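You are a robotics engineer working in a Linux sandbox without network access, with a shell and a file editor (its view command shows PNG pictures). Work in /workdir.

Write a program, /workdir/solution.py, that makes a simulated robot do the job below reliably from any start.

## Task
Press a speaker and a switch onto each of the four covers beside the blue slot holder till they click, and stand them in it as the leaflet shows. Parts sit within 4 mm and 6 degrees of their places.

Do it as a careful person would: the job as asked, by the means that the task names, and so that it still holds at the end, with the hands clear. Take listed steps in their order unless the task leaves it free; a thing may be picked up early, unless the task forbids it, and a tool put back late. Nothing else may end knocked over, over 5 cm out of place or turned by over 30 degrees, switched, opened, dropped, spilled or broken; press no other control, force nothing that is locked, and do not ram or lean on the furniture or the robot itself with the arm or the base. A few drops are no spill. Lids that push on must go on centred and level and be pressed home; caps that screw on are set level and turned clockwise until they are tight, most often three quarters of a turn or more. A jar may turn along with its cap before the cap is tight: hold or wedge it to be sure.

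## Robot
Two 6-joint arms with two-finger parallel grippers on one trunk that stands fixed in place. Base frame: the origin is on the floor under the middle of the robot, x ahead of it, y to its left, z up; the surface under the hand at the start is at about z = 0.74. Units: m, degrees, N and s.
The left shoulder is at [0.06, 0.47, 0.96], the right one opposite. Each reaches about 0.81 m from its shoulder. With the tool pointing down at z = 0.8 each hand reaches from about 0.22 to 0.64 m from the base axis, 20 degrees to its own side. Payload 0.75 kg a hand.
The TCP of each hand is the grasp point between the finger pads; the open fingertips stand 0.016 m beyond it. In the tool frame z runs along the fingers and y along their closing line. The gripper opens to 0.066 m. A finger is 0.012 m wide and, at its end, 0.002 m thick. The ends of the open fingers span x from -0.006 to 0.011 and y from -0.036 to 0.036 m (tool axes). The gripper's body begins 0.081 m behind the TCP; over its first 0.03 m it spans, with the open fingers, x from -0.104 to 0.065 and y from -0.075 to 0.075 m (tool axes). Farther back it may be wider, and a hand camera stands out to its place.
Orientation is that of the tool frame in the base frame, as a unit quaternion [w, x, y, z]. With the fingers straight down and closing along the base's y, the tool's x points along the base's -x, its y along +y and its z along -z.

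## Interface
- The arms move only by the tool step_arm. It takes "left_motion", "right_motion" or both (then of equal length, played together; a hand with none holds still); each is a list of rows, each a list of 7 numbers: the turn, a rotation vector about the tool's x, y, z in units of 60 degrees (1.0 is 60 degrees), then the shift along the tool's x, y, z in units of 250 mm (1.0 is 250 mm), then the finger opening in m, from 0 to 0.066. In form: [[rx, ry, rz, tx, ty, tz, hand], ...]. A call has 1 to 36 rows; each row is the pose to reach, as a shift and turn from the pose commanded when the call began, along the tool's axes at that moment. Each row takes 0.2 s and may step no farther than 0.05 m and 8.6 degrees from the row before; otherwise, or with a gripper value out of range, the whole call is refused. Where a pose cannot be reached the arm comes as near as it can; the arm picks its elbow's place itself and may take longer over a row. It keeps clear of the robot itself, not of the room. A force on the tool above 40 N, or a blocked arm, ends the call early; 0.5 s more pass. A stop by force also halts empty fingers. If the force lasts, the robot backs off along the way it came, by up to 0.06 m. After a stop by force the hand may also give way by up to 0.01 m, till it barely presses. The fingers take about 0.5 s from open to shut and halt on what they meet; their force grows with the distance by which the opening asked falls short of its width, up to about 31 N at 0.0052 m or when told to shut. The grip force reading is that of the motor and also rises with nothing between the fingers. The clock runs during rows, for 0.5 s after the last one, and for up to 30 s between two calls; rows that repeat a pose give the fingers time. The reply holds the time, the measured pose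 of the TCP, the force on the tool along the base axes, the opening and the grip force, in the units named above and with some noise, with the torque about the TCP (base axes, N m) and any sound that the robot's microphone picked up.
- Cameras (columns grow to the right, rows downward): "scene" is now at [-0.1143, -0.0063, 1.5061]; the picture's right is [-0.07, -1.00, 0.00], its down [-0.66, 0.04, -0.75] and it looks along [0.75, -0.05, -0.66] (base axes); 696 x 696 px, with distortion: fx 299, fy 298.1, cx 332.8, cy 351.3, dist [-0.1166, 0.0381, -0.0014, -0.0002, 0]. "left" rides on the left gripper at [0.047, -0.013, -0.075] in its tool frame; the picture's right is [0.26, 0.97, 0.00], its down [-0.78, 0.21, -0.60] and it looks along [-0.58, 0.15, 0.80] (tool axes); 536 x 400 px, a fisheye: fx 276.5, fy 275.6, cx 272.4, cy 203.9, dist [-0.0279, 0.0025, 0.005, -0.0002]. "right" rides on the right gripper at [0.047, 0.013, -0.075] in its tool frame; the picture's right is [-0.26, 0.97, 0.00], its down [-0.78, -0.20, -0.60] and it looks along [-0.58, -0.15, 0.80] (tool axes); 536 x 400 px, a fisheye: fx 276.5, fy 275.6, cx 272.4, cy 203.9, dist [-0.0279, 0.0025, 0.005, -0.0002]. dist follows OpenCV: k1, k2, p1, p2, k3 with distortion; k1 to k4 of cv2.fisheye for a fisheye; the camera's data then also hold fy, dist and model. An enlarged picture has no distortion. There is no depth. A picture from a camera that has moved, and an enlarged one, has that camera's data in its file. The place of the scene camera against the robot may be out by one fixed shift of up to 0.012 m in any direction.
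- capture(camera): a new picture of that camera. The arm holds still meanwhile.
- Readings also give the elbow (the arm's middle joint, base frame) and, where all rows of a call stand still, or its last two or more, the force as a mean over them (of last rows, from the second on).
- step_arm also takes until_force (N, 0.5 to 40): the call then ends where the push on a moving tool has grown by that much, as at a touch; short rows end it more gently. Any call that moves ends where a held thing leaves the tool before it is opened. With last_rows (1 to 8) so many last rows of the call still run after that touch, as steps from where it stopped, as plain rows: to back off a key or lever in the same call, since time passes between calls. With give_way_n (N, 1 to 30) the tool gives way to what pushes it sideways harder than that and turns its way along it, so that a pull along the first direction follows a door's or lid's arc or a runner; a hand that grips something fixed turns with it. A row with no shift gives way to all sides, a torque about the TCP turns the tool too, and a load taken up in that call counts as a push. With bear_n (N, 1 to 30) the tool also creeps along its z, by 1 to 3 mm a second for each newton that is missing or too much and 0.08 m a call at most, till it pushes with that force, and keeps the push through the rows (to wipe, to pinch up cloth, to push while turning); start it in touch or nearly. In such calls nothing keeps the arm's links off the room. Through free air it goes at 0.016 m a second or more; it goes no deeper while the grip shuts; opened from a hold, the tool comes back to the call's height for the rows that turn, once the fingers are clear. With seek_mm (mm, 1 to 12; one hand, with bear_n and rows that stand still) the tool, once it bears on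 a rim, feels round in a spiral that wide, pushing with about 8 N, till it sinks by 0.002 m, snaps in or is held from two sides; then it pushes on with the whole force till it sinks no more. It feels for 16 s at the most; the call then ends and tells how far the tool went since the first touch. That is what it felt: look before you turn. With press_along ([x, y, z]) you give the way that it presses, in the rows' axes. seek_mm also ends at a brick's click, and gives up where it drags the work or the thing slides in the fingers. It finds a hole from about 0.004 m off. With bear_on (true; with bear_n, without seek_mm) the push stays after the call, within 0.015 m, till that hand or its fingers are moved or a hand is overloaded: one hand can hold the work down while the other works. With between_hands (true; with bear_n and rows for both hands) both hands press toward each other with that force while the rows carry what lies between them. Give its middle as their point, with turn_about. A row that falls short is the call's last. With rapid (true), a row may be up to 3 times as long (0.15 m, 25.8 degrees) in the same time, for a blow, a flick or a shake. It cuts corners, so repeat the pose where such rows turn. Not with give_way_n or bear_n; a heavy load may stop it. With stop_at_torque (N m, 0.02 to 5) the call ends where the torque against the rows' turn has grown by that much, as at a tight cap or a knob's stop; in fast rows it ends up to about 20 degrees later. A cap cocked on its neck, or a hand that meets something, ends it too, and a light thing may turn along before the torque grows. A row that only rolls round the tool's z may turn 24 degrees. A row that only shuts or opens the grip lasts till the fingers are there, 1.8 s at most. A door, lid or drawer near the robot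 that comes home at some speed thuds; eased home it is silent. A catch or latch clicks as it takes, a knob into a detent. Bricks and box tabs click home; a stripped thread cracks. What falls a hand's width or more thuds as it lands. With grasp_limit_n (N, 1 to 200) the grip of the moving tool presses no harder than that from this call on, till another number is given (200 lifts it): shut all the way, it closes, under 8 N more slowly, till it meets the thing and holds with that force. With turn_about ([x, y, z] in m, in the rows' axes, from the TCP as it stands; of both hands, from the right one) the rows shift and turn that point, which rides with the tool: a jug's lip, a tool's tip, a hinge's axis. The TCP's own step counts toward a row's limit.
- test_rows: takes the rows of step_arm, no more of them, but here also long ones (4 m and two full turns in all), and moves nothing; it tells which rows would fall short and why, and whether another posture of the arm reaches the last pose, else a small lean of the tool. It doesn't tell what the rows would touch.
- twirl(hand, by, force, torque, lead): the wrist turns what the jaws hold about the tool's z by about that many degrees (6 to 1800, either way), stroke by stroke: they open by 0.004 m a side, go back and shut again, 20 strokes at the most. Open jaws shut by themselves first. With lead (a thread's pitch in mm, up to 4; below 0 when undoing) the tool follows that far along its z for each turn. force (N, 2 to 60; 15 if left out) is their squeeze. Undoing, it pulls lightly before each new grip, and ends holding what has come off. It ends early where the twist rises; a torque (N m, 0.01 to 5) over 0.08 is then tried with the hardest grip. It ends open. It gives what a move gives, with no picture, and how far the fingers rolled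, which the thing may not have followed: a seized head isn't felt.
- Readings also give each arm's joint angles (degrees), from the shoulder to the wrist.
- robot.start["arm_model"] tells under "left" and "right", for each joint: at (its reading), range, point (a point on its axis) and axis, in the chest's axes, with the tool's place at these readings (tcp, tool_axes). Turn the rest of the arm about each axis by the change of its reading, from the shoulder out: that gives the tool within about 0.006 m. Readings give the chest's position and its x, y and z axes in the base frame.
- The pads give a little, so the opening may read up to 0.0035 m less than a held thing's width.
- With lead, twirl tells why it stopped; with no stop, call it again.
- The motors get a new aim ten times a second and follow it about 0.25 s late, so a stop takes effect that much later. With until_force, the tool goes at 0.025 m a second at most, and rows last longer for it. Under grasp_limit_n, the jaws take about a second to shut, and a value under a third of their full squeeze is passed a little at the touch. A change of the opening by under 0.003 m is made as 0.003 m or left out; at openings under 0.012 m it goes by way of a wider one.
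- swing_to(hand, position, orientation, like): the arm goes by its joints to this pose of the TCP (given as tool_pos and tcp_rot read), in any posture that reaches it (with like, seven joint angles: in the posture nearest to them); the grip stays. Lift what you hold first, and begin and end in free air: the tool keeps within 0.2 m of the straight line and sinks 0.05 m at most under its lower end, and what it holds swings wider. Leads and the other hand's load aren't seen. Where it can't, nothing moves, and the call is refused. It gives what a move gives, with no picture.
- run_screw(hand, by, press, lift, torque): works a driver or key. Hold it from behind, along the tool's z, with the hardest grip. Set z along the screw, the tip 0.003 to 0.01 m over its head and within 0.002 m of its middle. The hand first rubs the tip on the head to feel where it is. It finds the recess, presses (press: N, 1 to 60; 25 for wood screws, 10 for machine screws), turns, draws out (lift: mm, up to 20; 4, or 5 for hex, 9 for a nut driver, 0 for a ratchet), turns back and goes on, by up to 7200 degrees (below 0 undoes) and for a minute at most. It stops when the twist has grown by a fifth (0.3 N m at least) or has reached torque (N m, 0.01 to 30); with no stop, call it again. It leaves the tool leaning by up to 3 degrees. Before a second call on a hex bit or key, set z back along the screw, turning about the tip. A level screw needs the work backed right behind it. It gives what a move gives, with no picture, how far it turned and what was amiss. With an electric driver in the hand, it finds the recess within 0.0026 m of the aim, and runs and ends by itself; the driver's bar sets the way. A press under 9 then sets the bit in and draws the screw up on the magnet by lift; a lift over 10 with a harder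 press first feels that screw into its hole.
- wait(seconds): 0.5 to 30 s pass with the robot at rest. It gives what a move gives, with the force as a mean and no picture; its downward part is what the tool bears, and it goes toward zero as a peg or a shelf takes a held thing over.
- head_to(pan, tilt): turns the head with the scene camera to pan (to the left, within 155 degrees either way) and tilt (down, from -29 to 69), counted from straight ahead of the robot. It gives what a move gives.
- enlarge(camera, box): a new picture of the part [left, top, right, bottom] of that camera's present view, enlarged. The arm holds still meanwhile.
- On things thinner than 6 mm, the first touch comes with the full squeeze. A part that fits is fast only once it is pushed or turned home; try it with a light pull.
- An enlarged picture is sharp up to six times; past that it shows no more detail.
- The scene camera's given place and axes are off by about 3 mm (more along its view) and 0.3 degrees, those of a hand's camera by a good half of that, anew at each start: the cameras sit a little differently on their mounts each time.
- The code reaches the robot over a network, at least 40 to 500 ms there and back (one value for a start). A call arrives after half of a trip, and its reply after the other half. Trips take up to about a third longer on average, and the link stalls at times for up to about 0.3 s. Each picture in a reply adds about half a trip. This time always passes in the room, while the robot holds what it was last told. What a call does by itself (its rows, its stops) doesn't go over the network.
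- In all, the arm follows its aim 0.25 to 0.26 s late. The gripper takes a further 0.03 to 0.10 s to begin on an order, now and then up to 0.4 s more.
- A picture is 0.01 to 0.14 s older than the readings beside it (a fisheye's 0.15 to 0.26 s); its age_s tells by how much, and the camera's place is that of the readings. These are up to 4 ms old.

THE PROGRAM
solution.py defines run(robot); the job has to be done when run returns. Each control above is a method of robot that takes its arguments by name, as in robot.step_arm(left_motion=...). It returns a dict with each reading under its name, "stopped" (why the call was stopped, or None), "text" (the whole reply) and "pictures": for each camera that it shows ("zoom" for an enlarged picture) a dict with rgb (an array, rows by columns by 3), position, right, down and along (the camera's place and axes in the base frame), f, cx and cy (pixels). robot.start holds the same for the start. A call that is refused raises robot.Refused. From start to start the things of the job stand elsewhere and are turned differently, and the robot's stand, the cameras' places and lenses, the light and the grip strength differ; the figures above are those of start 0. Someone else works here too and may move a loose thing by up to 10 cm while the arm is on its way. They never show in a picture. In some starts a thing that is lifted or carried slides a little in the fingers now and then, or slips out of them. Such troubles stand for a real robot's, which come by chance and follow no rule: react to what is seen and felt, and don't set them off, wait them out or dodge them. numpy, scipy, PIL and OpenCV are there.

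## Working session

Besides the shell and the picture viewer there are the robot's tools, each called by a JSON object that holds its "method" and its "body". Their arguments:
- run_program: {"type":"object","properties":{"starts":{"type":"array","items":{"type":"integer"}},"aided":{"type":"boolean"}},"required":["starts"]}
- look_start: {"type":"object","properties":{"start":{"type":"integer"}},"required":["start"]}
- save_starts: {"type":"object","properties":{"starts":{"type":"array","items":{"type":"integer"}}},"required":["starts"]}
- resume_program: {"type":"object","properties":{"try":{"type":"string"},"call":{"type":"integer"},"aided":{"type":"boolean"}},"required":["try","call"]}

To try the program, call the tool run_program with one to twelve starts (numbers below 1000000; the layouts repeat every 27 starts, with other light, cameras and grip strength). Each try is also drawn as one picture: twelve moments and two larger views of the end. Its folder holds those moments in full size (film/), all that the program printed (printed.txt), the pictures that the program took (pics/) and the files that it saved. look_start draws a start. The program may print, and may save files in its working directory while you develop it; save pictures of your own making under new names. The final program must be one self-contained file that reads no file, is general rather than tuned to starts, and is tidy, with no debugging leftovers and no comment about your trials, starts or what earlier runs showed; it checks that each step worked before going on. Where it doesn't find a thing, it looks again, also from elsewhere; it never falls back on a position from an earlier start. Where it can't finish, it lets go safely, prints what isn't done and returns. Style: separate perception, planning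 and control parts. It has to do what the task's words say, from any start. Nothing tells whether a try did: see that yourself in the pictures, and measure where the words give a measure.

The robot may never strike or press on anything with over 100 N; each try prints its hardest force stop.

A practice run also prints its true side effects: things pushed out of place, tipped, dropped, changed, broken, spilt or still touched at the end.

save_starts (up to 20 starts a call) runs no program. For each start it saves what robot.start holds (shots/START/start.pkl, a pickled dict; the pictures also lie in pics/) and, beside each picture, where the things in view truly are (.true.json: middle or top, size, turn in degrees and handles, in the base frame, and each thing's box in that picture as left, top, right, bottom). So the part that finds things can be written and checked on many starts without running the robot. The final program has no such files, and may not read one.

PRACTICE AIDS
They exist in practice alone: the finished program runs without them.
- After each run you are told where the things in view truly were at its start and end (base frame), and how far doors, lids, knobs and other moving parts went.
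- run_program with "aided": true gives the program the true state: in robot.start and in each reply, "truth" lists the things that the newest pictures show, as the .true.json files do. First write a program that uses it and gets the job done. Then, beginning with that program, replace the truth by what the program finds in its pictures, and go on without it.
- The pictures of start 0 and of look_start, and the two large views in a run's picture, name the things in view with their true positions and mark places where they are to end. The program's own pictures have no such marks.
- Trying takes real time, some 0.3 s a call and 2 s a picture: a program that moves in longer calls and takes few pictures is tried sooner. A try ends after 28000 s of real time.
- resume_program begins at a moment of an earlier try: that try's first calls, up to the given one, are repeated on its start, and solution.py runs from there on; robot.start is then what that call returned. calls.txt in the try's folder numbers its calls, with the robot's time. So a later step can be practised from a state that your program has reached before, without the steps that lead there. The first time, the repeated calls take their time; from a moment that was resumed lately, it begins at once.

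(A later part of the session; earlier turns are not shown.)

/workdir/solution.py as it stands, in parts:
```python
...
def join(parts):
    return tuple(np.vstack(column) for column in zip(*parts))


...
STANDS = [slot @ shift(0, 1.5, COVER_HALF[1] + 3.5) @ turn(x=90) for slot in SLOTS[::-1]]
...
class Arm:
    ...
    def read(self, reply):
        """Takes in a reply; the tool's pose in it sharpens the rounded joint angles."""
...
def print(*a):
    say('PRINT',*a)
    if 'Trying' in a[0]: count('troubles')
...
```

{"method": "run_program", "body": {"starts": [0,1,2,3,4,5], "aided": true}}

```text
start 0: the program ran to its end; ended at 285 s after 175 calls; force stops 0; side effects: none; picture: runs/061_start0/film.png
truly, at the start (base frame, m): bare safe cover middle [0.399, -0.056, 0.749], turned -87.0 degrees; bare safe cover middle [0.402, -0.232, 0.749], turned -159.0 degrees; bare safe cover middle [0.603, -0.055, 0.749], turned -84.0 degrees; bare safe cover middle [0.626, -0.212, 0.749], turned -93.0 degrees; green safe speaker middle [0.4, 0.172, 0.756], turned -90.0 degrees; silver power switch middle [0.307, 0.181, 0.743], turned -80.0 degrees; green safe speaker middle [0.4, 0.136, 0.756], turned -90.0 degrees; silver power switch middle [0.302, 0.112, 0.743], turned 73.0 degrees; green safe speaker middle [0.4, 0.1, 0.756], turned -90.0 degrees; silver power switch middle [0.302, 0.053, 0.743], turned 77.0 degrees; green safe speaker middle [0.4, 0.064, 0.756], turned -90.0 degrees; silver power switch middle [0.358, 0.064, 0.757], turned -90.0 degrees; white parts board middle [0.378, 0.118, 0.747], turned -90.0 degrees; grey tray middle [0.415, 0.305, 0.751], turned -90.0 degrees
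truly, at the end (base frame, m): bare safe cover middle [0.358, -0.043, 0.749], turned 89.0 degrees; bare safe cover middle [0.402, -0.232, 0.749], turned -159.0 degrees; bare safe cover middle [0.603, -0.055, 0.749], turned -84.0 degrees; bare safe cover middle [0.626, -0.212, 0.749], turned -93.0 degrees; green safe speaker middle [0.4, 0.172, 0.756], turned -90.0 degrees; silver power switch middle [0.307, 0.181, 0.743], turned -80.0 degrees; green safe speaker middle [0.4, 0.136, 0.756], turned -90.0 degrees; silver power switch middle [0.302, 0.112, 0.743], turned 73.0 degrees; green safe speaker middle [0.4, 0.1, 0.756], turned -90.0 degrees; silver power switch middle [0.302, 0.053, 0.743], turned 77.0 degrees; green safe speaker middle [0.302, -0.006, 0.758], turned 89.0 degrees; silver power switch middle [0.358, 0.064, 0.757], turned -90.0 degrees; white parts board middle [0.378, 0.118, 0.747], turned -90.0 degrees; yellow cloth middle [0.452, 0.537, 0.756], its own corners [[0.421, 0.619, 0.741], [0.372, 0.531, 0.76], [0.416, 0.433, 0.741], [0.537, 0.543, 0.741]], 30% lying open; grey tray middle [0.415, 0.305, 0.751], turned -90.0 degrees; green test cell middle [0.615, 0.43, 0.765], turned -90.0 degrees

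start 1: the program ran to its end; ended at 584 s after 315 calls; force stops 0; side effects: none; picture: runs/061_start1/film.png
truly, at the start (base frame, m): bare safe cover middle [0.417, -0.116, 0.749], turned -85.0 degrees; bare safe cover middle [0.413, -0.292, 0.749], turned -70.0 degrees; bare safe cover middle [0.599, -0.071, 0.749], turned -10.0 degrees; bare safe cover middle [0.643, -0.284, 0.749], turned -44.0 degrees; green safe speaker middle [0.403, 0.166, 0.756], turned -86.0 degrees; silver power switch middle [0.332, 0.141, 0.747], turned -150.0 degrees; green safe speaker middle [0.406, 0.13, 0.756], turned -86.0 degrees; silver power switch middle [0.297, 0.098, 0.743], turned -163.0 degrees; green safe speaker middle [0.408, 0.094, 0.756], turned -86.0 degrees; silver power switch middle [0.337, -0.014, 0.743], turned -168.0 degrees; green safe speaker middle [0.411, 0.058, 0.756], turned -86.0 degrees; silver power switch middle [0.369, 0.056, 0.757], turned -86.0 degrees; white parts board middle [0.385, 0.111, 0.747], turned -86.0 degrees; grey tray middle [0.415, 0.305, 0.751], turned -90.0 degrees
truly, at the end (base frame, m): bare safe cover middle [0.357, -0.051, 0.749], turned 90.0 degrees; bare safe cover middle [0.413, -0.292, 0.749], turned -70.0 degrees; bare safe cover middle [0.599, -0.071, 0.749], turned -10.0 degrees; bare safe cover middle [0.643, -0.284, 0.749], turned -44.0 degrees; green safe speaker middle [0.403, 0.166, 0.756], turned -86.0 degrees; silver power switch middle [0.332, 0.141, 0.747], turned -150.0 degrees; green safe speaker middle [0.406, 0.13, 0.756], turned -86.0 degrees; silver power switch middle [0.297, 0.098, 0.743], turned -163.0 degrees; green safe speaker middle [0.408, 0.094, 0.756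], turned -86.0 degrees; silver power switch middle [0.308, 0.073, 0.747], turned 46.0 degrees; green safe speaker middle [0.301, -0.015, 0.758], turned 94.0 degrees; silver power switch middle [0.365, 0.098, 0.753], turned 20.0 degrees; white parts board middle [0.385, 0.111, 0.747], turned -86.0 degrees; yellow cloth middle [0.452, 0.537, 0.756], its own corners [[0.421, 0.619, 0.741], [0.372, 0.531, 0.76], [0.416, 0.433, 0.741], [0.537, 0.543, 0.741]], 30% lying open; grey tray middle [0.415, 0.305, 0.751], turned -90.0 degrees; green test cell middle [0.615, 0.43, 0.765], turned -90.0 degrees

start 2: the program ran to its end; ended at 307 s after 196 calls; force stops 0; side effects: none; picture: runs/061_start2/film.png
truly, at the start (base frame, m): bare safe cover middle [0.394, -0.043, 0.749], turned -89.0 degrees; bare safe cover middle [0.387, -0.255, 0.749], turned -165.0 degrees; bare safe cover middle [0.572, -0.051, 0.749], turned -87.0 degrees; bare safe cover middle [0.587, -0.21, 0.749], turned 0.0 degrees; green safe speaker middle [0.4, 0.169, 0.756], turned -91.0 degrees; silver power switch middle [0.311, 0.18, 0.743], turned -82.0 degrees; green safe speaker middle [0.399, 0.133, 0.756], turned -91.0 degrees; silver power switch middle [0.357, 0.133, 0.757], turned -91.0 degrees; green safe speaker middle [0.399, 0.097, 0.756], turned -91.0 degrees; silver power switch middle [0.3, 0.056, 0.743], turned 90.0 degrees; green safe speaker middle [0.398, 0.061, 0.756], turned -91.0 degrees; silver power switch middle [0.318, 0.111, 0.743], turned 51.0 degrees; white parts board middle [0.377, 0.115, 0.747], turned -91.0 degrees; grey tray middle [0.415, 0.305, 0.751], turned -90.0 degrees
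truly, at the end (base frame, m): bare safe cover middle [0.357, -0.045, 0.749], turned 90.0 degrees; bare safe cover middle [0.387, -0.255, 0.749], turned -165.0 degrees; bare safe cover middle [0.572, -0.051, 0.749], turned -87.0 degrees; bare safe cover middle [0.587, -0.21, 0.749], turned 0.0 degrees; green safe speaker middle [0.4, 0.169, 0.756], turned -91.0 degrees; silver power switch middle [0.311, 0.18, 0.743], turned -82.0 degrees; green safe speaker middle [0.399, 0.133, 0.756], turned -91.0 degrees; silver power switch middle [0.357, 0.133, 0.757], turned -91.0 degrees; green safe speaker middle [0.399, 0.097, 0.756], turned -91.0 degrees; silver power switch middle [0.3, 0.056, 0.743], turned 90.0 degrees; green safe speaker middle [0.393, 0.012, 0.745], turned -91.0 degrees; silver power switch middle [0.318, 0.111, 0.743], turned 51.0 degrees; grey tray middle [0.415, 0.305, 0.751], turned -90.0 degrees; white parts board middle [0.377, 0.115, 0.747], turned -91.0 degrees; green circuit board middle [0.535, -0.467, 0.752], turned -90.0 degrees; yellow cloth middle [0.452, 0.537, 0.756], its own corners [[0.421, 0.619, 0.741], [0.372, 0.531, 0.76], [0.416, 0.433, 0.741], [0.537, 0.543, 0.741]], 30% lying open

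start 3: the simulator could not run this start; take another

start 4: the program ran to its end; ended at 296 s after 180 calls; force stops 0; side effects: none; picture: runs/061_start4/film.png
truly, at the start (base frame, m): bare safe cover middle [0.355, -0.11, 0.749], turned -90.0 degrees; bare safe cover middle [0.367, -0.264, 0.749], turned -176.0 degrees; bare safe cover middle [0.598, -0.097, 0.749], turned -7.0 degrees; bare safe cover middle [0.553, -0.299, 0.749], turned -27.0 degrees; green safe speaker middle [0.368, 0.103, 0.756], turned -89.0 degrees; silver power switch middle [0.254, 0.133, 0.743], turned -35.0 degrees; green safe speaker middle [0.369, 0.067, 0.756], turned -89.0 degrees; silver power switch middle [0.29, 0.142, 0.743], turned -130.0 degrees; green safe speaker middle [0.369, 0.031, 0.756], turned -89.0 degrees; silver power switch middle [0.265, 0.036, 0.743], turned -163.0 degrees; green safe speaker middle [0.37, -0.005, 0.756], turned -89.0 degrees; silver power switch middle [0.32, 0.044, 0.749], turned -92.0 degrees; white parts board middle [0.347, 0.049, 0.747], turned -89.0 degrees; grey tray middle [0.365, 0.255, 0.751], turned -90.0 degrees; green test cell middle [0.61, 0.29, 0.765], turned -90.0 degrees; green test cell middle [0.565, 0.38, 0.765], turned -90.0 degrees
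truly, at the end (base frame, m): bare safe cover middle [0.306, -0.096, 0.749], turned 80.0 degrees; bare safe cover middle [0.367, -0.264, 0.749], turned -176.0 degrees; bare safe cover middle [0.598, -0.097, 0.749], turned -7.0 degrees; bare safe cover middle [0.553, -0.299, 0.749], turned -27.0 degrees; green safe speaker middle [0.369, 0.104, 0.756], turned -90.0 degrees; silver power switch middle [0.254, 0.133, 0.743], turned -35.0 degrees; green safe speaker middle [0.369, 0.068, 0.756], turned -90.0 degrees; silver power switch middle [0.29, 0.142, 0.743], turned -130.0 degrees; green safe speaker middle [0.369, 0.032, 0.756], turned -90.0 degrees; silver power switch middle [0.265, 0.036, 0.743], turned -163.0 degrees; green safe speaker middle [0.257, -0.051, 0.758], turned 80.0 degrees; silver power switch middle [0.32, 0.045, 0.749], turned -93.0 degrees; white parts board middle [0.347, 0.05, 0.747], turned -90.0 degrees; green circuit board middle [0.485, -0.517, 0.752], turned -90.0 degrees; grey tray middle [0.365, 0.255, 0.751], turned -90.0 degrees; red door shell middle [0.485, -0.684, 0.748], turned -90.0 degrees

start 5: the program ran to its end; ended at 101 s after 67 calls; force stops 0; side effects: none; picture: runs/061_start5/film.png
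truly, at the start (base frame, m): bare safe cover middle [0.385, -0.058, 0.749], turned -85.0 degrees; bare safe cover middle [0.393, -0.211, 0.749], turned -93.0 degrees; bare safe cover middle [0.599, -0.056, 0.749], turned -93.0 degrees; bare safe cover middle [0.594, -0.21, 0.749], turned -93.0 degrees; green safe speaker middle [0.403, 0.165, 0.756], turned -92.0 degrees; silver power switch middle [0.361, 0.166, 0.757], turned -92.0 degrees; green safe speaker middle [0.402, 0.129, 0.756], turned -92.0 degrees; silver power switch middle [0.301, 0.211, 0.743], turned 30.0 degrees; green safe speaker middle [0.401, 0.093, 0.756], turned -92.0 degrees; silver power switch middle [0.331, 0.097, 0.747], turned -170.0 degrees; green safe speaker middle [0.4, 0.057, 0.756], turned -92.0 degrees; silver power switch middle [0.305, 0.049, 0.743], turned -52.0 degrees; grey tray middle [0.415, 0.305, 0.751], turned -90.0 degrees; white parts board middle [0.38, 0.112, 0.747], turned -92.0 degrees; green test cell middle [0.66, 0.34, 0.765], turned -90.0 degrees; green test cell middle [0.615, 0.43, 0.765], turned -90.0 degrees
truly, at the end (base frame, m): bare safe cover middle [0.359, -0.05, 0.749], turned 90.0 degrees; bare safe cover middle [0.393, -0.211, 0.749], turned -93.0 degrees; bare safe cover middle [0.599, -0.056, 0.749], turned -93.0 degrees; bare safe cover middle [0.594, -0.21, 0.749], turned -93.0 degrees; green safe speaker middle [0.403, 0.165, 0.756], turned -92.0 degrees; silver power switch middle [0.361, 0.166, 0.757], turned -92.0 degrees; green safe speaker middle [0.402, 0.129, 0.756], turned -92.0 degrees; silver power switch middle [0.301, 0.211, 0.743], turned 30.0 degrees; green safe speaker middle [0.401, 0.093, 0.756], turned -92.0 degrees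; silver power switch middle [0.331, 0.097, 0.747], turned -171.0 degrees; green safe speaker middle [0.31, 0.037, 0.743], turned 173.0 degrees; silver power switch middle [0.301, 0.06, 0.743], turned -50.0 degrees; white parts board middle [0.38, 0.112, 0.747], turned -92.0 degrees; green circuit board middle [0.535, -0.467, 0.752], turned -90.0 degrees; grey tray middle [0.415, 0.305, 0.751], turned -90.0 degrees; red door shell middle [0.535, -0.634, 0.748], turned -90.0 degrees
pped: left arm: stopped in row 12 (left hand): the held thing left the tool; the commanded pose is now the measured one
```

```bash
cd /workdir; cat src/*.py > solution.py; python3 -m py_compile solution.py; wc -l solution.py; grep -n "open(\|pickle\|np.load\|np.save\|imwrite\|imread\|truth" solution.py | head -20; grep -n "^def run" -A25 solution.py; grep -n "def work" -A45 solution.py
```

```text
2776 solution.py
1157:        return [cover for cover in covers if self.in_the_open(cover.at, view.eye, 200)]
1180:        spots = [self.bare(self.boards).landing(self.eye, p, 4.0) for p in spots if self.in_the_open(p, self.eye, 120)]
1234:        spots = [ground.landing(eye, p, SPEAKER_HEIGHT) for p in top.points[peaks] if self.in_the_open(p, eye)]
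1240:        glints = [filled.landing(eye, p, 5.0) for p in glints if self.in_the_open(p, eye)]
1253:    def in_the_open(self, point, eye, depth=140):
2773:def run(robot):
2774-    job = Job(robot)
2775-    job.work()
2776-    job.finish()
2746:    def work(self):
2747-        """Goes on, through a limited number of troubles, until all covers stand."""
2748-        troubles, steps, troubled = 0, 0, False
2749-        while self.standing < len(STANDS) and troubles < 14 and steps < 60:
2750-            try:
2751-                if troubled:
2752-                    self.recover()
2753-                troubled = False
2754-                if not self.calibrated:
2755-                    self.prepare()
2756-                steps += 1
2757-                self.advance()
2758-            except Trouble as trouble:
2759-                troubles, troubled = troubles + 1, True
2760-                print(f"Trying again: {trouble}.")
2761-
2762-    def finish(self):
2763-        for _ in range(2):
2764-            with contextlib.suppress(Trouble):
2765-                self.recover()
2766-        if self.standing < len(STANDS):
2767-            fitted = " and ".join(self.fitted) or "no part"
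2768-            print(f"Not done: {self.standing} of {len(STANDS)} covers stand in the holder; the next has {fitted} on it.")
2769-        else:
2770-            print("Done: all covers stand in the holder, each with its speaker and switch.")
2771-
2772-
2773-def run(robot):
2774-    job = Job(robot)
2775-    job.work()
2776-    job.finish()
```

```bash
cd /workdir; sed -n 1,25p solution.py; grep -n "Refused" solution.py; grep -n "covariance\|offsets" solution.py; awk 'length>120{print FILENAME": "FNR": "length}' src/*.py; grep -n -i "start [0-9]\|trial\|debug\|TODO" solution.py | head; ls -d */ | head -30; for d in $(ls -d tries/05[2-4]* runs/05[2-4]* 2>/dev/null); do echo $d $(stat -c %y $d | cut -c12-19) $(stat -c %y $d/printed.txt 2>/dev/null| cut -c12-19); done; nproc; uptime; ps aux --sort=-%cpu | head -4 | cut -c1-150
```

```text
"""Fits a speaker and a switch to each of four covers and stands the covers in the slot holder."""
import contextlib
import functools
import itertools
import re

import cv2
import numpy as np
from numpy.lib.stride_tricks import sliding_window_view
from scipy.ndimage import gaussian_filter1d, map_coordinates
from scipy.sparse import csr_matrix
from scipy.spatial.transform import Rotation

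# ======================================================================================
# Geometry. Lengths are in mm and angles in degrees; a pose is a 4 x 4 matrix.
# ======================================================================================

TABLE = 740.0
SIDES = ("left", "right")


def rot(vector):
    return cv2.Rodrigues(np.radians(np.asarray(vector, float)))[0]


1448:        except self.robot.Refused as refusal:
292:    """A convex body: all points with normals . point <= offsets."""
294:    def __init__(self, normals, offsets):
295:        self.normals, self.offsets = np.asarray(normals, float), np.asarray(offsets, float)
308:        return Solid(normals, self.offsets + normals @ T[:3, 3])
311:        return Solid(self.normals, self.offsets + by * np.linalg.norm(self.normals, axis=1))
314:        return ((points @ self.normals.T - self.offsets) / np.linalg.norm(self.normals, axis=1)).max(-1)
319:        t = (self.offsets - self.normals @ eye) / np.where(np.abs(speed) < 1e-9, 1e-9, speed)
524:            offsets = play * x[6:].reshape(-1, 2)
526:                            for view, offset in zip(views, offsets)]
539:        self.T, self.offsets = guess @ step(x[:6] * slack), play * x[6:].reshape(-1, 2)
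542:        self.covariance = np.linalg.inv(normal)[:6, :6] * np.outer(slack, slack)
1347:        self.offsets, self.base = np.zeros(6), np.eye(4)
1371:        return self.base @ self.chain.forward(q + self.offsets)
1407:        q = self.chain.inverse(inv(self.base) @ T, near + self.offsets)
1408:        return None if q is None else q - self.offsets
1413:        if q is None or q[2] < 30 or q[4] < 15 or abs(q[3]) > 162 or self.chain.room(q - self.offsets) < 4:
1415:        return q - self.offsets
1625:    """Estimates the arms' joint offsets, and the places of marks on the table, from sightings of the marks."""
1646:            weights = np.linalg.inv(np.linalg.cholesky(fit.covariance + np.diag(self.SPREAD ** 2)))
1653:            arm.offsets, arm.base = own[:6], centre @ step(own[6:]) @ inv(centre)
1786:        T, _, joints = arm.chain.joints(q + arm.offsets)
src/g_planning.py: 464: 123
src/g_planning.py: 491: 121
src/h_task.py: 234: 122
src/h_task.py: 598: 121
__pycache__/
dev/
pics/
runs/
shots/
src/
src_036/
src_046/
src_049/
src_051/
src_054/
src_059/
src_old1/
start0/
runs/052_start36 23:41:44 23:33:05
runs/053_start42 23:54:36 23:42:11
runs/054_start20 00:27:57 23:58:40
runs/054_start21 00:31:00 23:57:49
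runs/054_start22 00:21:10 23:59:53
runs/054_start23 00:12:16 23:59:42
runs/054_start24 00:42:14 23:58:35
runs/054_start25 00:35:21 23:57:49
runs/054_start26 00:25:19 23:58:50
runs/054_start31 00:29:54 23:59:53
runs/054_start32 00:26:47 23:57:45
runs/054_start33 00:38:26 23:59:42
runs/054_start34 00:32:31 23:58:52
runs/054_start35 00:36:40 23:57:39
2
 11:25:18 up 22:42,  0 users,  load average: 0.29, 0.78, 0.92
USER       PID %CPU %MEM    VSZ   RSS TTY      STAT START   TIME COMMAND
root     11404  0.3  0.0      0     0 ?        I    Dec24   2:44 [kdamond.0]
root         1  0.3  0.3  67236 15308 ?        S<Ll Dec24   4:45 /process_api --firecracker-init --addr 0.0.0.0:2024 --max-ws-buffer-size 32768 --bloc
```

```bash
cd /workdir; python3 - <<'E'
p='src/h_task.py'; s=open(p).read()
s=s.replace("""            except Trouble as trouble:
                troubles, troubled = troubles + 1, True""","""            except (Trouble, np.linalg.LinAlgError, cv2.error) as trouble:
                troubles, troubled = troubles + 1, True""")
s=s.replace("""            fitted = " and ".join(self.fitted) or "no part"
            print(f"Not done: {self.standing} of {len(STANDS)} covers stand in the holder; the next has {fitted} on it.")""","""            fitted = " and ".join(self.fitted) or "no part"
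            print(f"Not done: {self.standing} of {len(STANDS)} covers stand in the holder;",
                  f"the next has {fitted} on it.")""")
open(p,'w').write(s)
E
cat src/*.py > solution.py; python3 -c "import solution; print(solution.run)"; cp solution.py final_a.py
```

```text
<function run at 0x7fb28710f060>
```

{"method": "run_program", "body": {"starts": [55,56,58,59,61]}}

```text
start 55: the program ran to its end; ended at 1166 s after 653 calls; force stops 0; side effects: none; picture: runs/062_start55/film.png
truly, at the start (base frame, m): bare safe cover middle [0.417, -0.116, 0.749], turned -85.0 degrees; bare safe cover middle [0.413, -0.292, 0.749], turned -70.0 degrees; bare safe cover middle [0.599, -0.071, 0.749], turned -10.0 degrees; bare safe cover middle [0.643, -0.284, 0.749], turned -44.0 degrees; green safe speaker middle [0.403, 0.166, 0.756], turned -86.0 degrees; silver power switch middle [0.332, 0.141, 0.747], turned -150.0 degrees; green safe speaker middle [0.406, 0.13, 0.756], turned -86.0 degrees; silver power switch middle [0.297, 0.098, 0.743], turned -163.0 degrees; green safe speaker middle [0.408, 0.094, 0.756], turned -86.0 degrees; silver power switch middle [0.337, -0.014, 0.743], turned -168.0 degrees; green safe speaker middle [0.411, 0.058, 0.756], turned -86.0 degrees; silver power switch middle [0.369, 0.056, 0.757], turned -86.0 degrees; white parts board middle [0.385, 0.111, 0.747], turned -86.0 degrees; grey tray middle [0.415, 0.305, 0.751], turned -90.0 degrees
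truly, at the end (base frame, m): bare safe cover middle [0.626, 0.111, 0.821], turned -90.0 degrees; bare safe cover middle [0.581, 0.111, 0.821], turned -90.0 degrees; bare safe cover middle [0.491, 0.11, 0.821], turned -90.0 degrees; bare safe cover middle [0.536, 0.111, 0.821], turned -90.0 degrees; green safe speaker middle [0.542, 0.075, 0.878], turned -90.0 degrees; silver power switch middle [0.491, 0.065, 0.813], turned -90.0 degrees; green safe speaker middle [0.587, 0.075, 0.878], turned -90.0 degrees; silver power switch middle [0.536, 0.066, 0.813], turned -90.0 degrees; green safe speaker middle [0.632, 0.075, 0.878], turned -90.0 degrees; silver power switch middle [0.581, 0.066, 0.813], turned -90.0 degrees; green safe speaker middle [0.497, 0.074, 0.878], turned -90.0 degrees; silver power switch middle [0.626, 0.066, 0.813], turned -90.0 degrees; yellow cloth middle [0.452, 0.537, 0.756], its own corners [[0.421, 0.619, 0.741], [0.372, 0.531, 0.76], [0.416, 0.433, 0.741], [0.537, 0.543, 0.741]], 30% lying open; grey tray middle [0.415, 0.305, 0.751], turned -90.0 degrees; green circuit board middle [0.535, -0.467, 0.752], turned -90.0 degrees; red door shell middle [0.535, -0.634, 0.748], turned -90.0 degrees
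Trying again: left arm: stopped in row 9 (left hand): the held thing left the tool; the commanded pose is now the measured one.
Trying again: no part can be picked.
Trying again: no part can be picked.
Trying again: no part can be picked.
Trying again: right arm: stopped in row 8 (right hand): the held thing left the tool; the commanded pose is now the measured one.
Trying again: no part can be picked.
Trying again: no part can be picked.
Trying again: no part can be picked.
Trying again: the left hand missed a speaker.
Done: all covers stand in the holder, each with its speaker and switch.

start 56: the program ran to its end; ended at 1215 s after 664 calls; force stops 0; side effects: none; picture: runs/062_start56/film.png
truly, at the start (base frame, m): bare safe cover middle [0.394, -0.043, 0.749], turned -89.0 degrees; bare safe cover middle [0.387, -0.255, 0.749], turned -165.0 degrees; bare safe cover middle [0.572, -0.051, 0.749], turned -87.0 degrees; bare safe cover middle [0.587, -0.21, 0.749], turned 0.0 degrees; green safe speaker middle [0.4, 0.169, 0.756], turned -91.0 degrees; silver power switch middle [0.311, 0.18, 0.743], turned -82.0 degrees; green safe speaker middle [0.399, 0.133, 0.756], turned -91.0 degrees; silver power switch middle [0.357, 0.133, 0.757], turned -91.0 degrees; green safe speaker middle [0.399, 0.097, 0.756], turned -91.0 degrees; silver power switch middle [0.3, 0.056, 0.743], turned 90.0 degrees; green safe speaker middle [0.398, 0.061, 0.756], turned -91.0 degrees; silver power switch middle [0.318, 0.111, 0.743], turned 51.0 degrees; white parts board middle [0.377, 0.115, 0.747], turned -91.0 degrees; grey tray middle [0.415, 0.305, 0.751], turned -90.0 degrees
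truly, at the end (base frame, m): bare safe cover middle [0.626, 0.109, 0.821], turned -90.0 degrees; bare safe cover middle [0.581, 0.111, 0.821], turned -90.0 degrees; bare safe cover middle [0.491, 0.11, 0.821], turned -90.0 degrees; bare safe cover middle [0.536, 0.11, 0.821], turned -90.0 degrees; green safe speaker middle [0.497, 0.074, 0.878], turned -90.0 degrees; silver power switch middle [0.536, 0.065, 0.813], turned -90.0 degrees; green safe speaker middle [0.542, 0.074, 0.878], turned -90.0 degrees; silver power switch middle [0.581, 0.066, 0.813], turned -90.0 degrees; green safe speaker middle [0.587, 0.075, 0.878], turned -90.0 degrees; silver power switch middle [0.626, 0.064, 0.813], turned -90.0 degrees; green safe speaker middle [0.632, 0.073, 0.878], turned -90.0 degrees; silver power switch middle [0.491, 0.065, 0.813], turned -90.0 degrees; yellow cloth middle [0.452, 0.537, 0.756], its own corners [[0.421, 0.619, 0.741], [0.372, 0.531, 0.76], [0.416, 0.433, 0.741], [0.537, 0.543, 0.741]], 30% lying open; grey tray middle [0.415, 0.305, 0.751], turned -90.0 degrees; green circuit board middle [0.535, -0.467, 0.752], turned -90.0 degrees; red door shell middle [0.535, -0.634, 0.748], turned -90.0 degrees
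Trying again: the switch does not snap in.
Trying again: a cover is not where it was.
Done: all covers stand in the holder, each with its speaker and switch.

start 58: the program ran to its end; ended at 990 s after 555 calls; force stops 0; side effects: none; picture: runs/062_start58/film.png
truly, at the start (base frame, m): bare safe cover middle [0.355, -0.11, 0.749], turned -90.0 degrees; bare safe cover middle [0.367, -0.264, 0.749], turned -176.0 degrees; bare safe cover middle [0.598, -0.097, 0.749], turned -7.0 degrees; bare safe cover middle [0.553, -0.299, 0.749], turned -27.0 degrees; green safe speaker middle [0.368, 0.103, 0.756], turned -89.0 degrees; silver power switch middle [0.255, 0.133, 0.743], turned -35.0 degrees; green safe speaker middle [0.369, 0.067, 0.756], turned -89.0 degrees; silver power switch middle [0.29, 0.142, 0.743], turned -130.0 degrees; green safe speaker middle [0.369, 0.031, 0.756], turned -89.0 degrees; silver power switch middle [0.265, 0.036, 0.743], turned -163.0 degrees; green safe speaker middle [0.37, -0.005, 0.756], turned -89.0 degrees; silver power switch middle [0.32, 0.044, 0.749], turned -92.0 degrees; white parts board middle [0.347, 0.049, 0.747], turned -89.0 degrees; green circuit board middle [0.485, -0.517, 0.752], turned -90.0 degrees; grey tray middle [0.365, 0.255, 0.751], turned -90.0 degrees; silver face plate middle [0.65, -0.518, 0.749], turned -90.0 degrees
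truly, at the end (base frame, m): bare safe cover middle [0.576, 0.061, 0.821], turned -90.0 degrees; bare safe cover middle [0.486, 0.059, 0.821], turned -90.0 degrees; bare safe cover middle [0.441, 0.059, 0.821], turned -90.0 degrees; bare safe cover middle [0.531, 0.06, 0.821], turned -90.0 degrees; green safe speaker middle [0.492, 0.023, 0.878], turned -90.0 degrees; silver power switch middle [0.441, 0.014, 0.813], turned -90.0 degrees; green safe speaker middle [0.582, 0.025, 0.878], turned -90.0 degrees; silver power switch middle [0.486, 0.014, 0.813], turned -90.0 degrees; green safe speaker middle [0.537, 0.024, 0.878], turned -90.0 degrees; silver power switch middle [0.531, 0.015, 0.813], turned -90.0 degrees; green safe speaker middle [0.447, 0.023, 0.878], turned -90.0 degrees; silver power switch middle [0.576, 0.016, 0.813], turned -90.0 degrees; yellow cloth middle [0.402, 0.487, 0.756], its own corners [[0.371, 0.569, 0.741], [0.322, 0.481, 0.76], [0.366, 0.383, 0.741], [0.487, 0.493, 0.741]], 30% lying open; green circuit board middle [0.485, -0.517, 0.752], turned -90.0 degrees; grey tray middle [0.365, 0.255, 0.751], turned -90.0 degrees; black loupe middle [0.565, 0.44, 0.755], turned -90.0 degrees
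Done: all covers stand in the holder, each with its speaker and switch.

start 59: the program ran to its end; ended at 899 s after 509 calls; force stops 0; side effects: none; picture: runs/062_start59/film.png
truly, at the start (base frame, m): bare safe cover middle [0.385, -0.058, 0.749], turned -85.0 degrees; bare safe cover middle [0.393, -0.211, 0.749], turned -93.0 degrees; bare safe cover middle [0.599, -0.056, 0.749], turned -93.0 degrees; bare safe cover middle [0.594, -0.21, 0.749], turned -93.0 degrees; green safe speaker middle [0.403, 0.165, 0.756], turned -92.0 degrees; silver power switch middle [0.361, 0.166, 0.757], turned -92.0 degrees; green safe speaker middle [0.402, 0.129, 0.756], turned -92.0 degrees; silver power switch middle [0.301, 0.211, 0.743], turned 30.0 degrees; green safe speaker middle [0.401, 0.093, 0.756], turned -92.0 degrees; silver power switch middle [0.331, 0.097, 0.747], turned -170.0 degrees; green safe speaker middle [0.4, 0.057, 0.756], turned -92.0 degrees; silver power switch middle [0.305, 0.049, 0.743], turned -52.0 degrees; white parts board middle [0.38, 0.112, 0.747], turned -92.0 degrees; grey tray middle [0.415, 0.305, 0.751], turned -90.0 degrees
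truly, at the end (base frame, m): bare safe cover middle [0.626, 0.11, 0.821], turned -90.0 degrees; bare safe cover middle [0.581, 0.11, 0.821], turned -90.0 degrees; bare safe cover middle [0.491, 0.11, 0.821], turned -90.0 degrees; bare safe cover middle [0.536, 0.11, 0.821], turned -90.0 degrees; green safe speaker middle [0.497, 0.074, 0.878], turned -90.0 degrees; silver power switch middle [0.536, 0.065, 0.813], turned -90.0 degrees; green safe speaker middle [0.542, 0.074, 0.878], turned -90.0 degrees; silver power switch middle [0.491, 0.065, 0.813], turned -90.0 degrees; green safe speaker middle [0.587, 0.074, 0.878], turned -90.0 degrees; silver power switch middle [0.626, 0.065, 0.813], turned -90.0 degrees; green safe speaker middle [0.632, 0.074, 0.878], turned -90.0 degrees; silver power switch middle [0.581, 0.065, 0.813], turned -90.0 degrees; yellow cloth middle [0.452, 0.537, 0.756], its own corners [[0.421, 0.619, 0.741], [0.372, 0.532, 0.76], [0.416, 0.433, 0.741], [0.537, 0.543, 0.741]], 30% lying open; grey tray middle [0.415, 0.305, 0.751], turned -90.0 degrees; green circuit board middle [0.535, -0.467, 0.752], turned -90.0 degrees; red door shell middle [0.535, -0.634, 0.748], turned -90.0 degrees
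Done: all covers stand in the holder, each with its speaker and switch.

start 61: the program ran to its end; ended at 1157 s after 632 calls; force stops 0; side effects: none; picture: runs/062_start61/film.png
truly, at the start (base frame, m): bare safe cover middle [0.355, -0.01, 0.749], turned -90.0 degrees; bare safe cover middle [0.341, -0.16, 0.749], turned -90.0 degrees; bare safe cover middle [0.564, -0.014, 0.749], turned -93.0 degrees; bare safe cover middle [0.565, -0.223, 0.749], turned 123.0 degrees; green safe speaker middle [0.35, 0.202, 0.756], turned -85.0 degrees; silver power switch middle [0.266, 0.238, 0.743], turned 116.0 degrees; green safe speaker middle [0.354, 0.167, 0.756], turned -85.0 degrees; silver power switch middle [0.263, 0.194, 0.743], turned -68.0 degrees; green safe speaker middle [0.357, 0.131, 0.756], turned -85.0 degrees; silver power switch middle [0.268, 0.118, 0.743], turned -101.0 degrees; green safe speaker middle [0.361, 0.095, 0.756], turned -85.0 degrees; silver power switch middle [0.322, 0.113, 0.749], turned 26.0 degrees; white parts board middle [0.334, 0.147, 0.747], turned -85.0 degrees; grey tray middle [0.365, 0.355, 0.751], turned -90.0 degrees; green circuit board middle [0.485, -0.417, 0.752], turned -90.0 degrees; green test cell middle [0.61, 0.39, 0.765], turned -90.0 degrees
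truly, at the end (base frame, m): bare safe cover middle [0.576, 0.161, 0.821], turned -90.0 degrees; bare safe cover middle [0.531, 0.159, 0.821], turned -90.0 degrees; bare safe cover middle [0.441, 0.161, 0.821], turned -90.0 degrees; bare safe cover middle [0.486, 0.161, 0.821], turned -90.0 degrees; green safe speaker middle [0.447, 0.125, 0.878], turned -90.0 degrees; silver power switch middle [0.531, 0.114, 0.813], turned -90.0 degrees; green safe speaker middle [0.492, 0.125, 0.878], turned -90.0 degrees; silver power switch middle [0.486, 0.116, 0.813], turned -90.0 degrees; green safe speaker middle [0.537, 0.123, 0.878], turned -90.0 degrees; silver power switch middle [0.576, 0.116, 0.813], turned -90.0 degrees; green safe speaker middle [0.582, 0.125, 0.878], turned -90.0 degrees; silver power switch middle [0.441, 0.116, 0.813], turned -90.0 degrees; yellow cloth middle [0.402, 0.587, 0.756], its own corners [[0.371, 0.669, 0.741], [0.322, 0.581, 0.76], [0.366, 0.483, 0.741], [0.487, 0.593, 0.741]], 30% lying open; grey tray middle [0.365, 0.355, 0.751], turned -90.0 degrees; green circuit board middle [0.485, -0.417, 0.752], turned -90.0 degrees; red door shell middle [0.485, -0.584, 0.748], turned -90.0 degrees
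Trying again: left arm: stopped in row 7 (left hand): the held thing left the tool; the commanded pose is now the measured one.
Trying again: a cover is not where it was.
Done: all covers stand in the holder, each with its speaker and switch.
```

View /workdir/runs/062_start55/film.png

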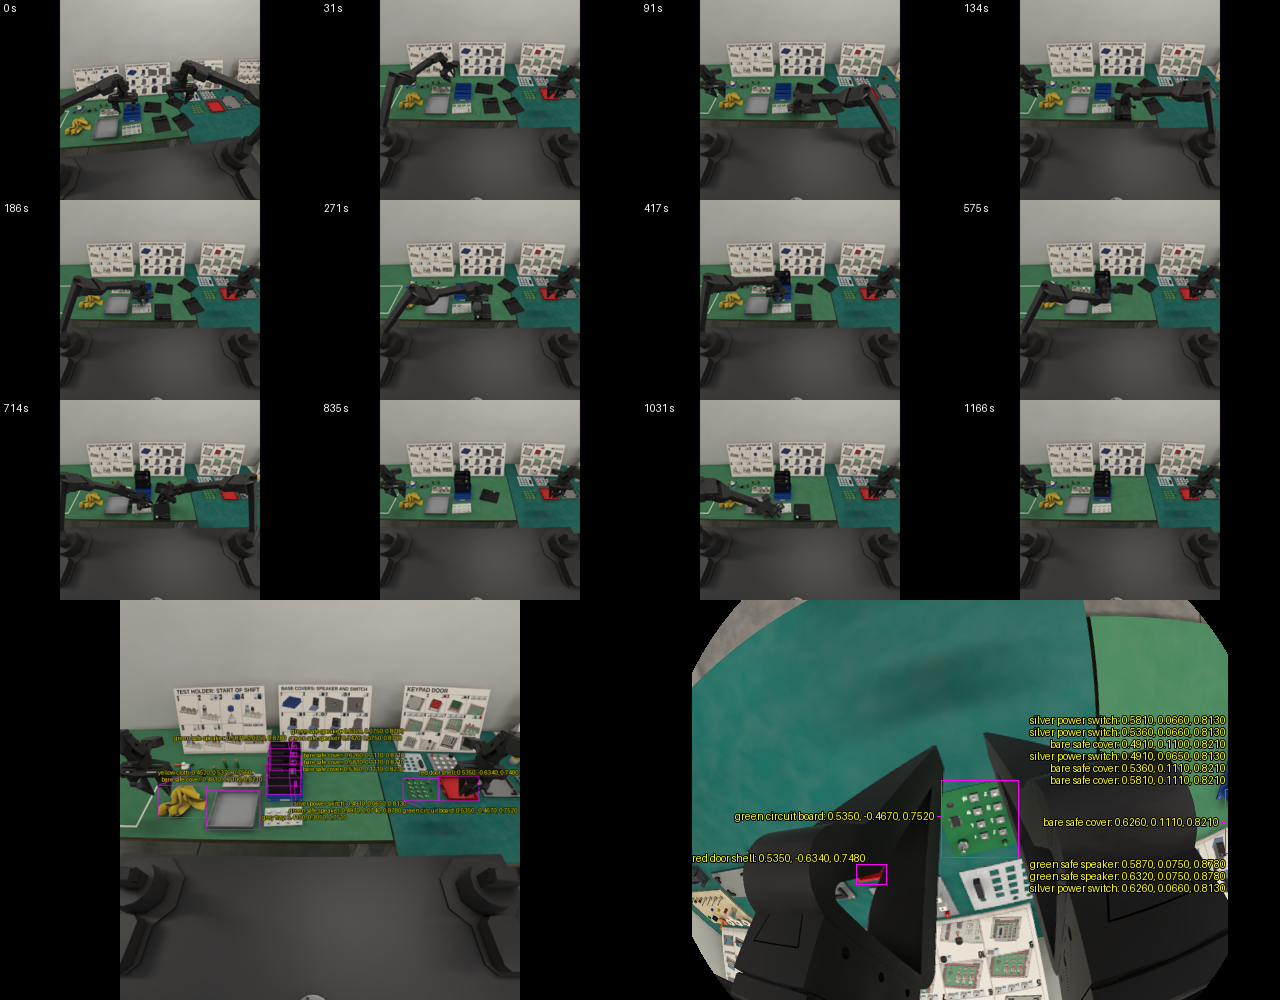

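```bash
cd /workdir; cmp solution.py final_a.py && echo same; for s in 55 56 58 59 61; do echo $s clicks $(grep -ci "click" runs/062_start$s/calls.txt) thuds $(grep -ci "thud" runs/062_start$s/calls.txt); done
```

```text
same
55 clicks 0 thuds 0
56 clicks 0 thuds 0
58 clicks 0 thuds 0
59 clicks 0 thuds 0
61 clicks 0 thuds 0
```

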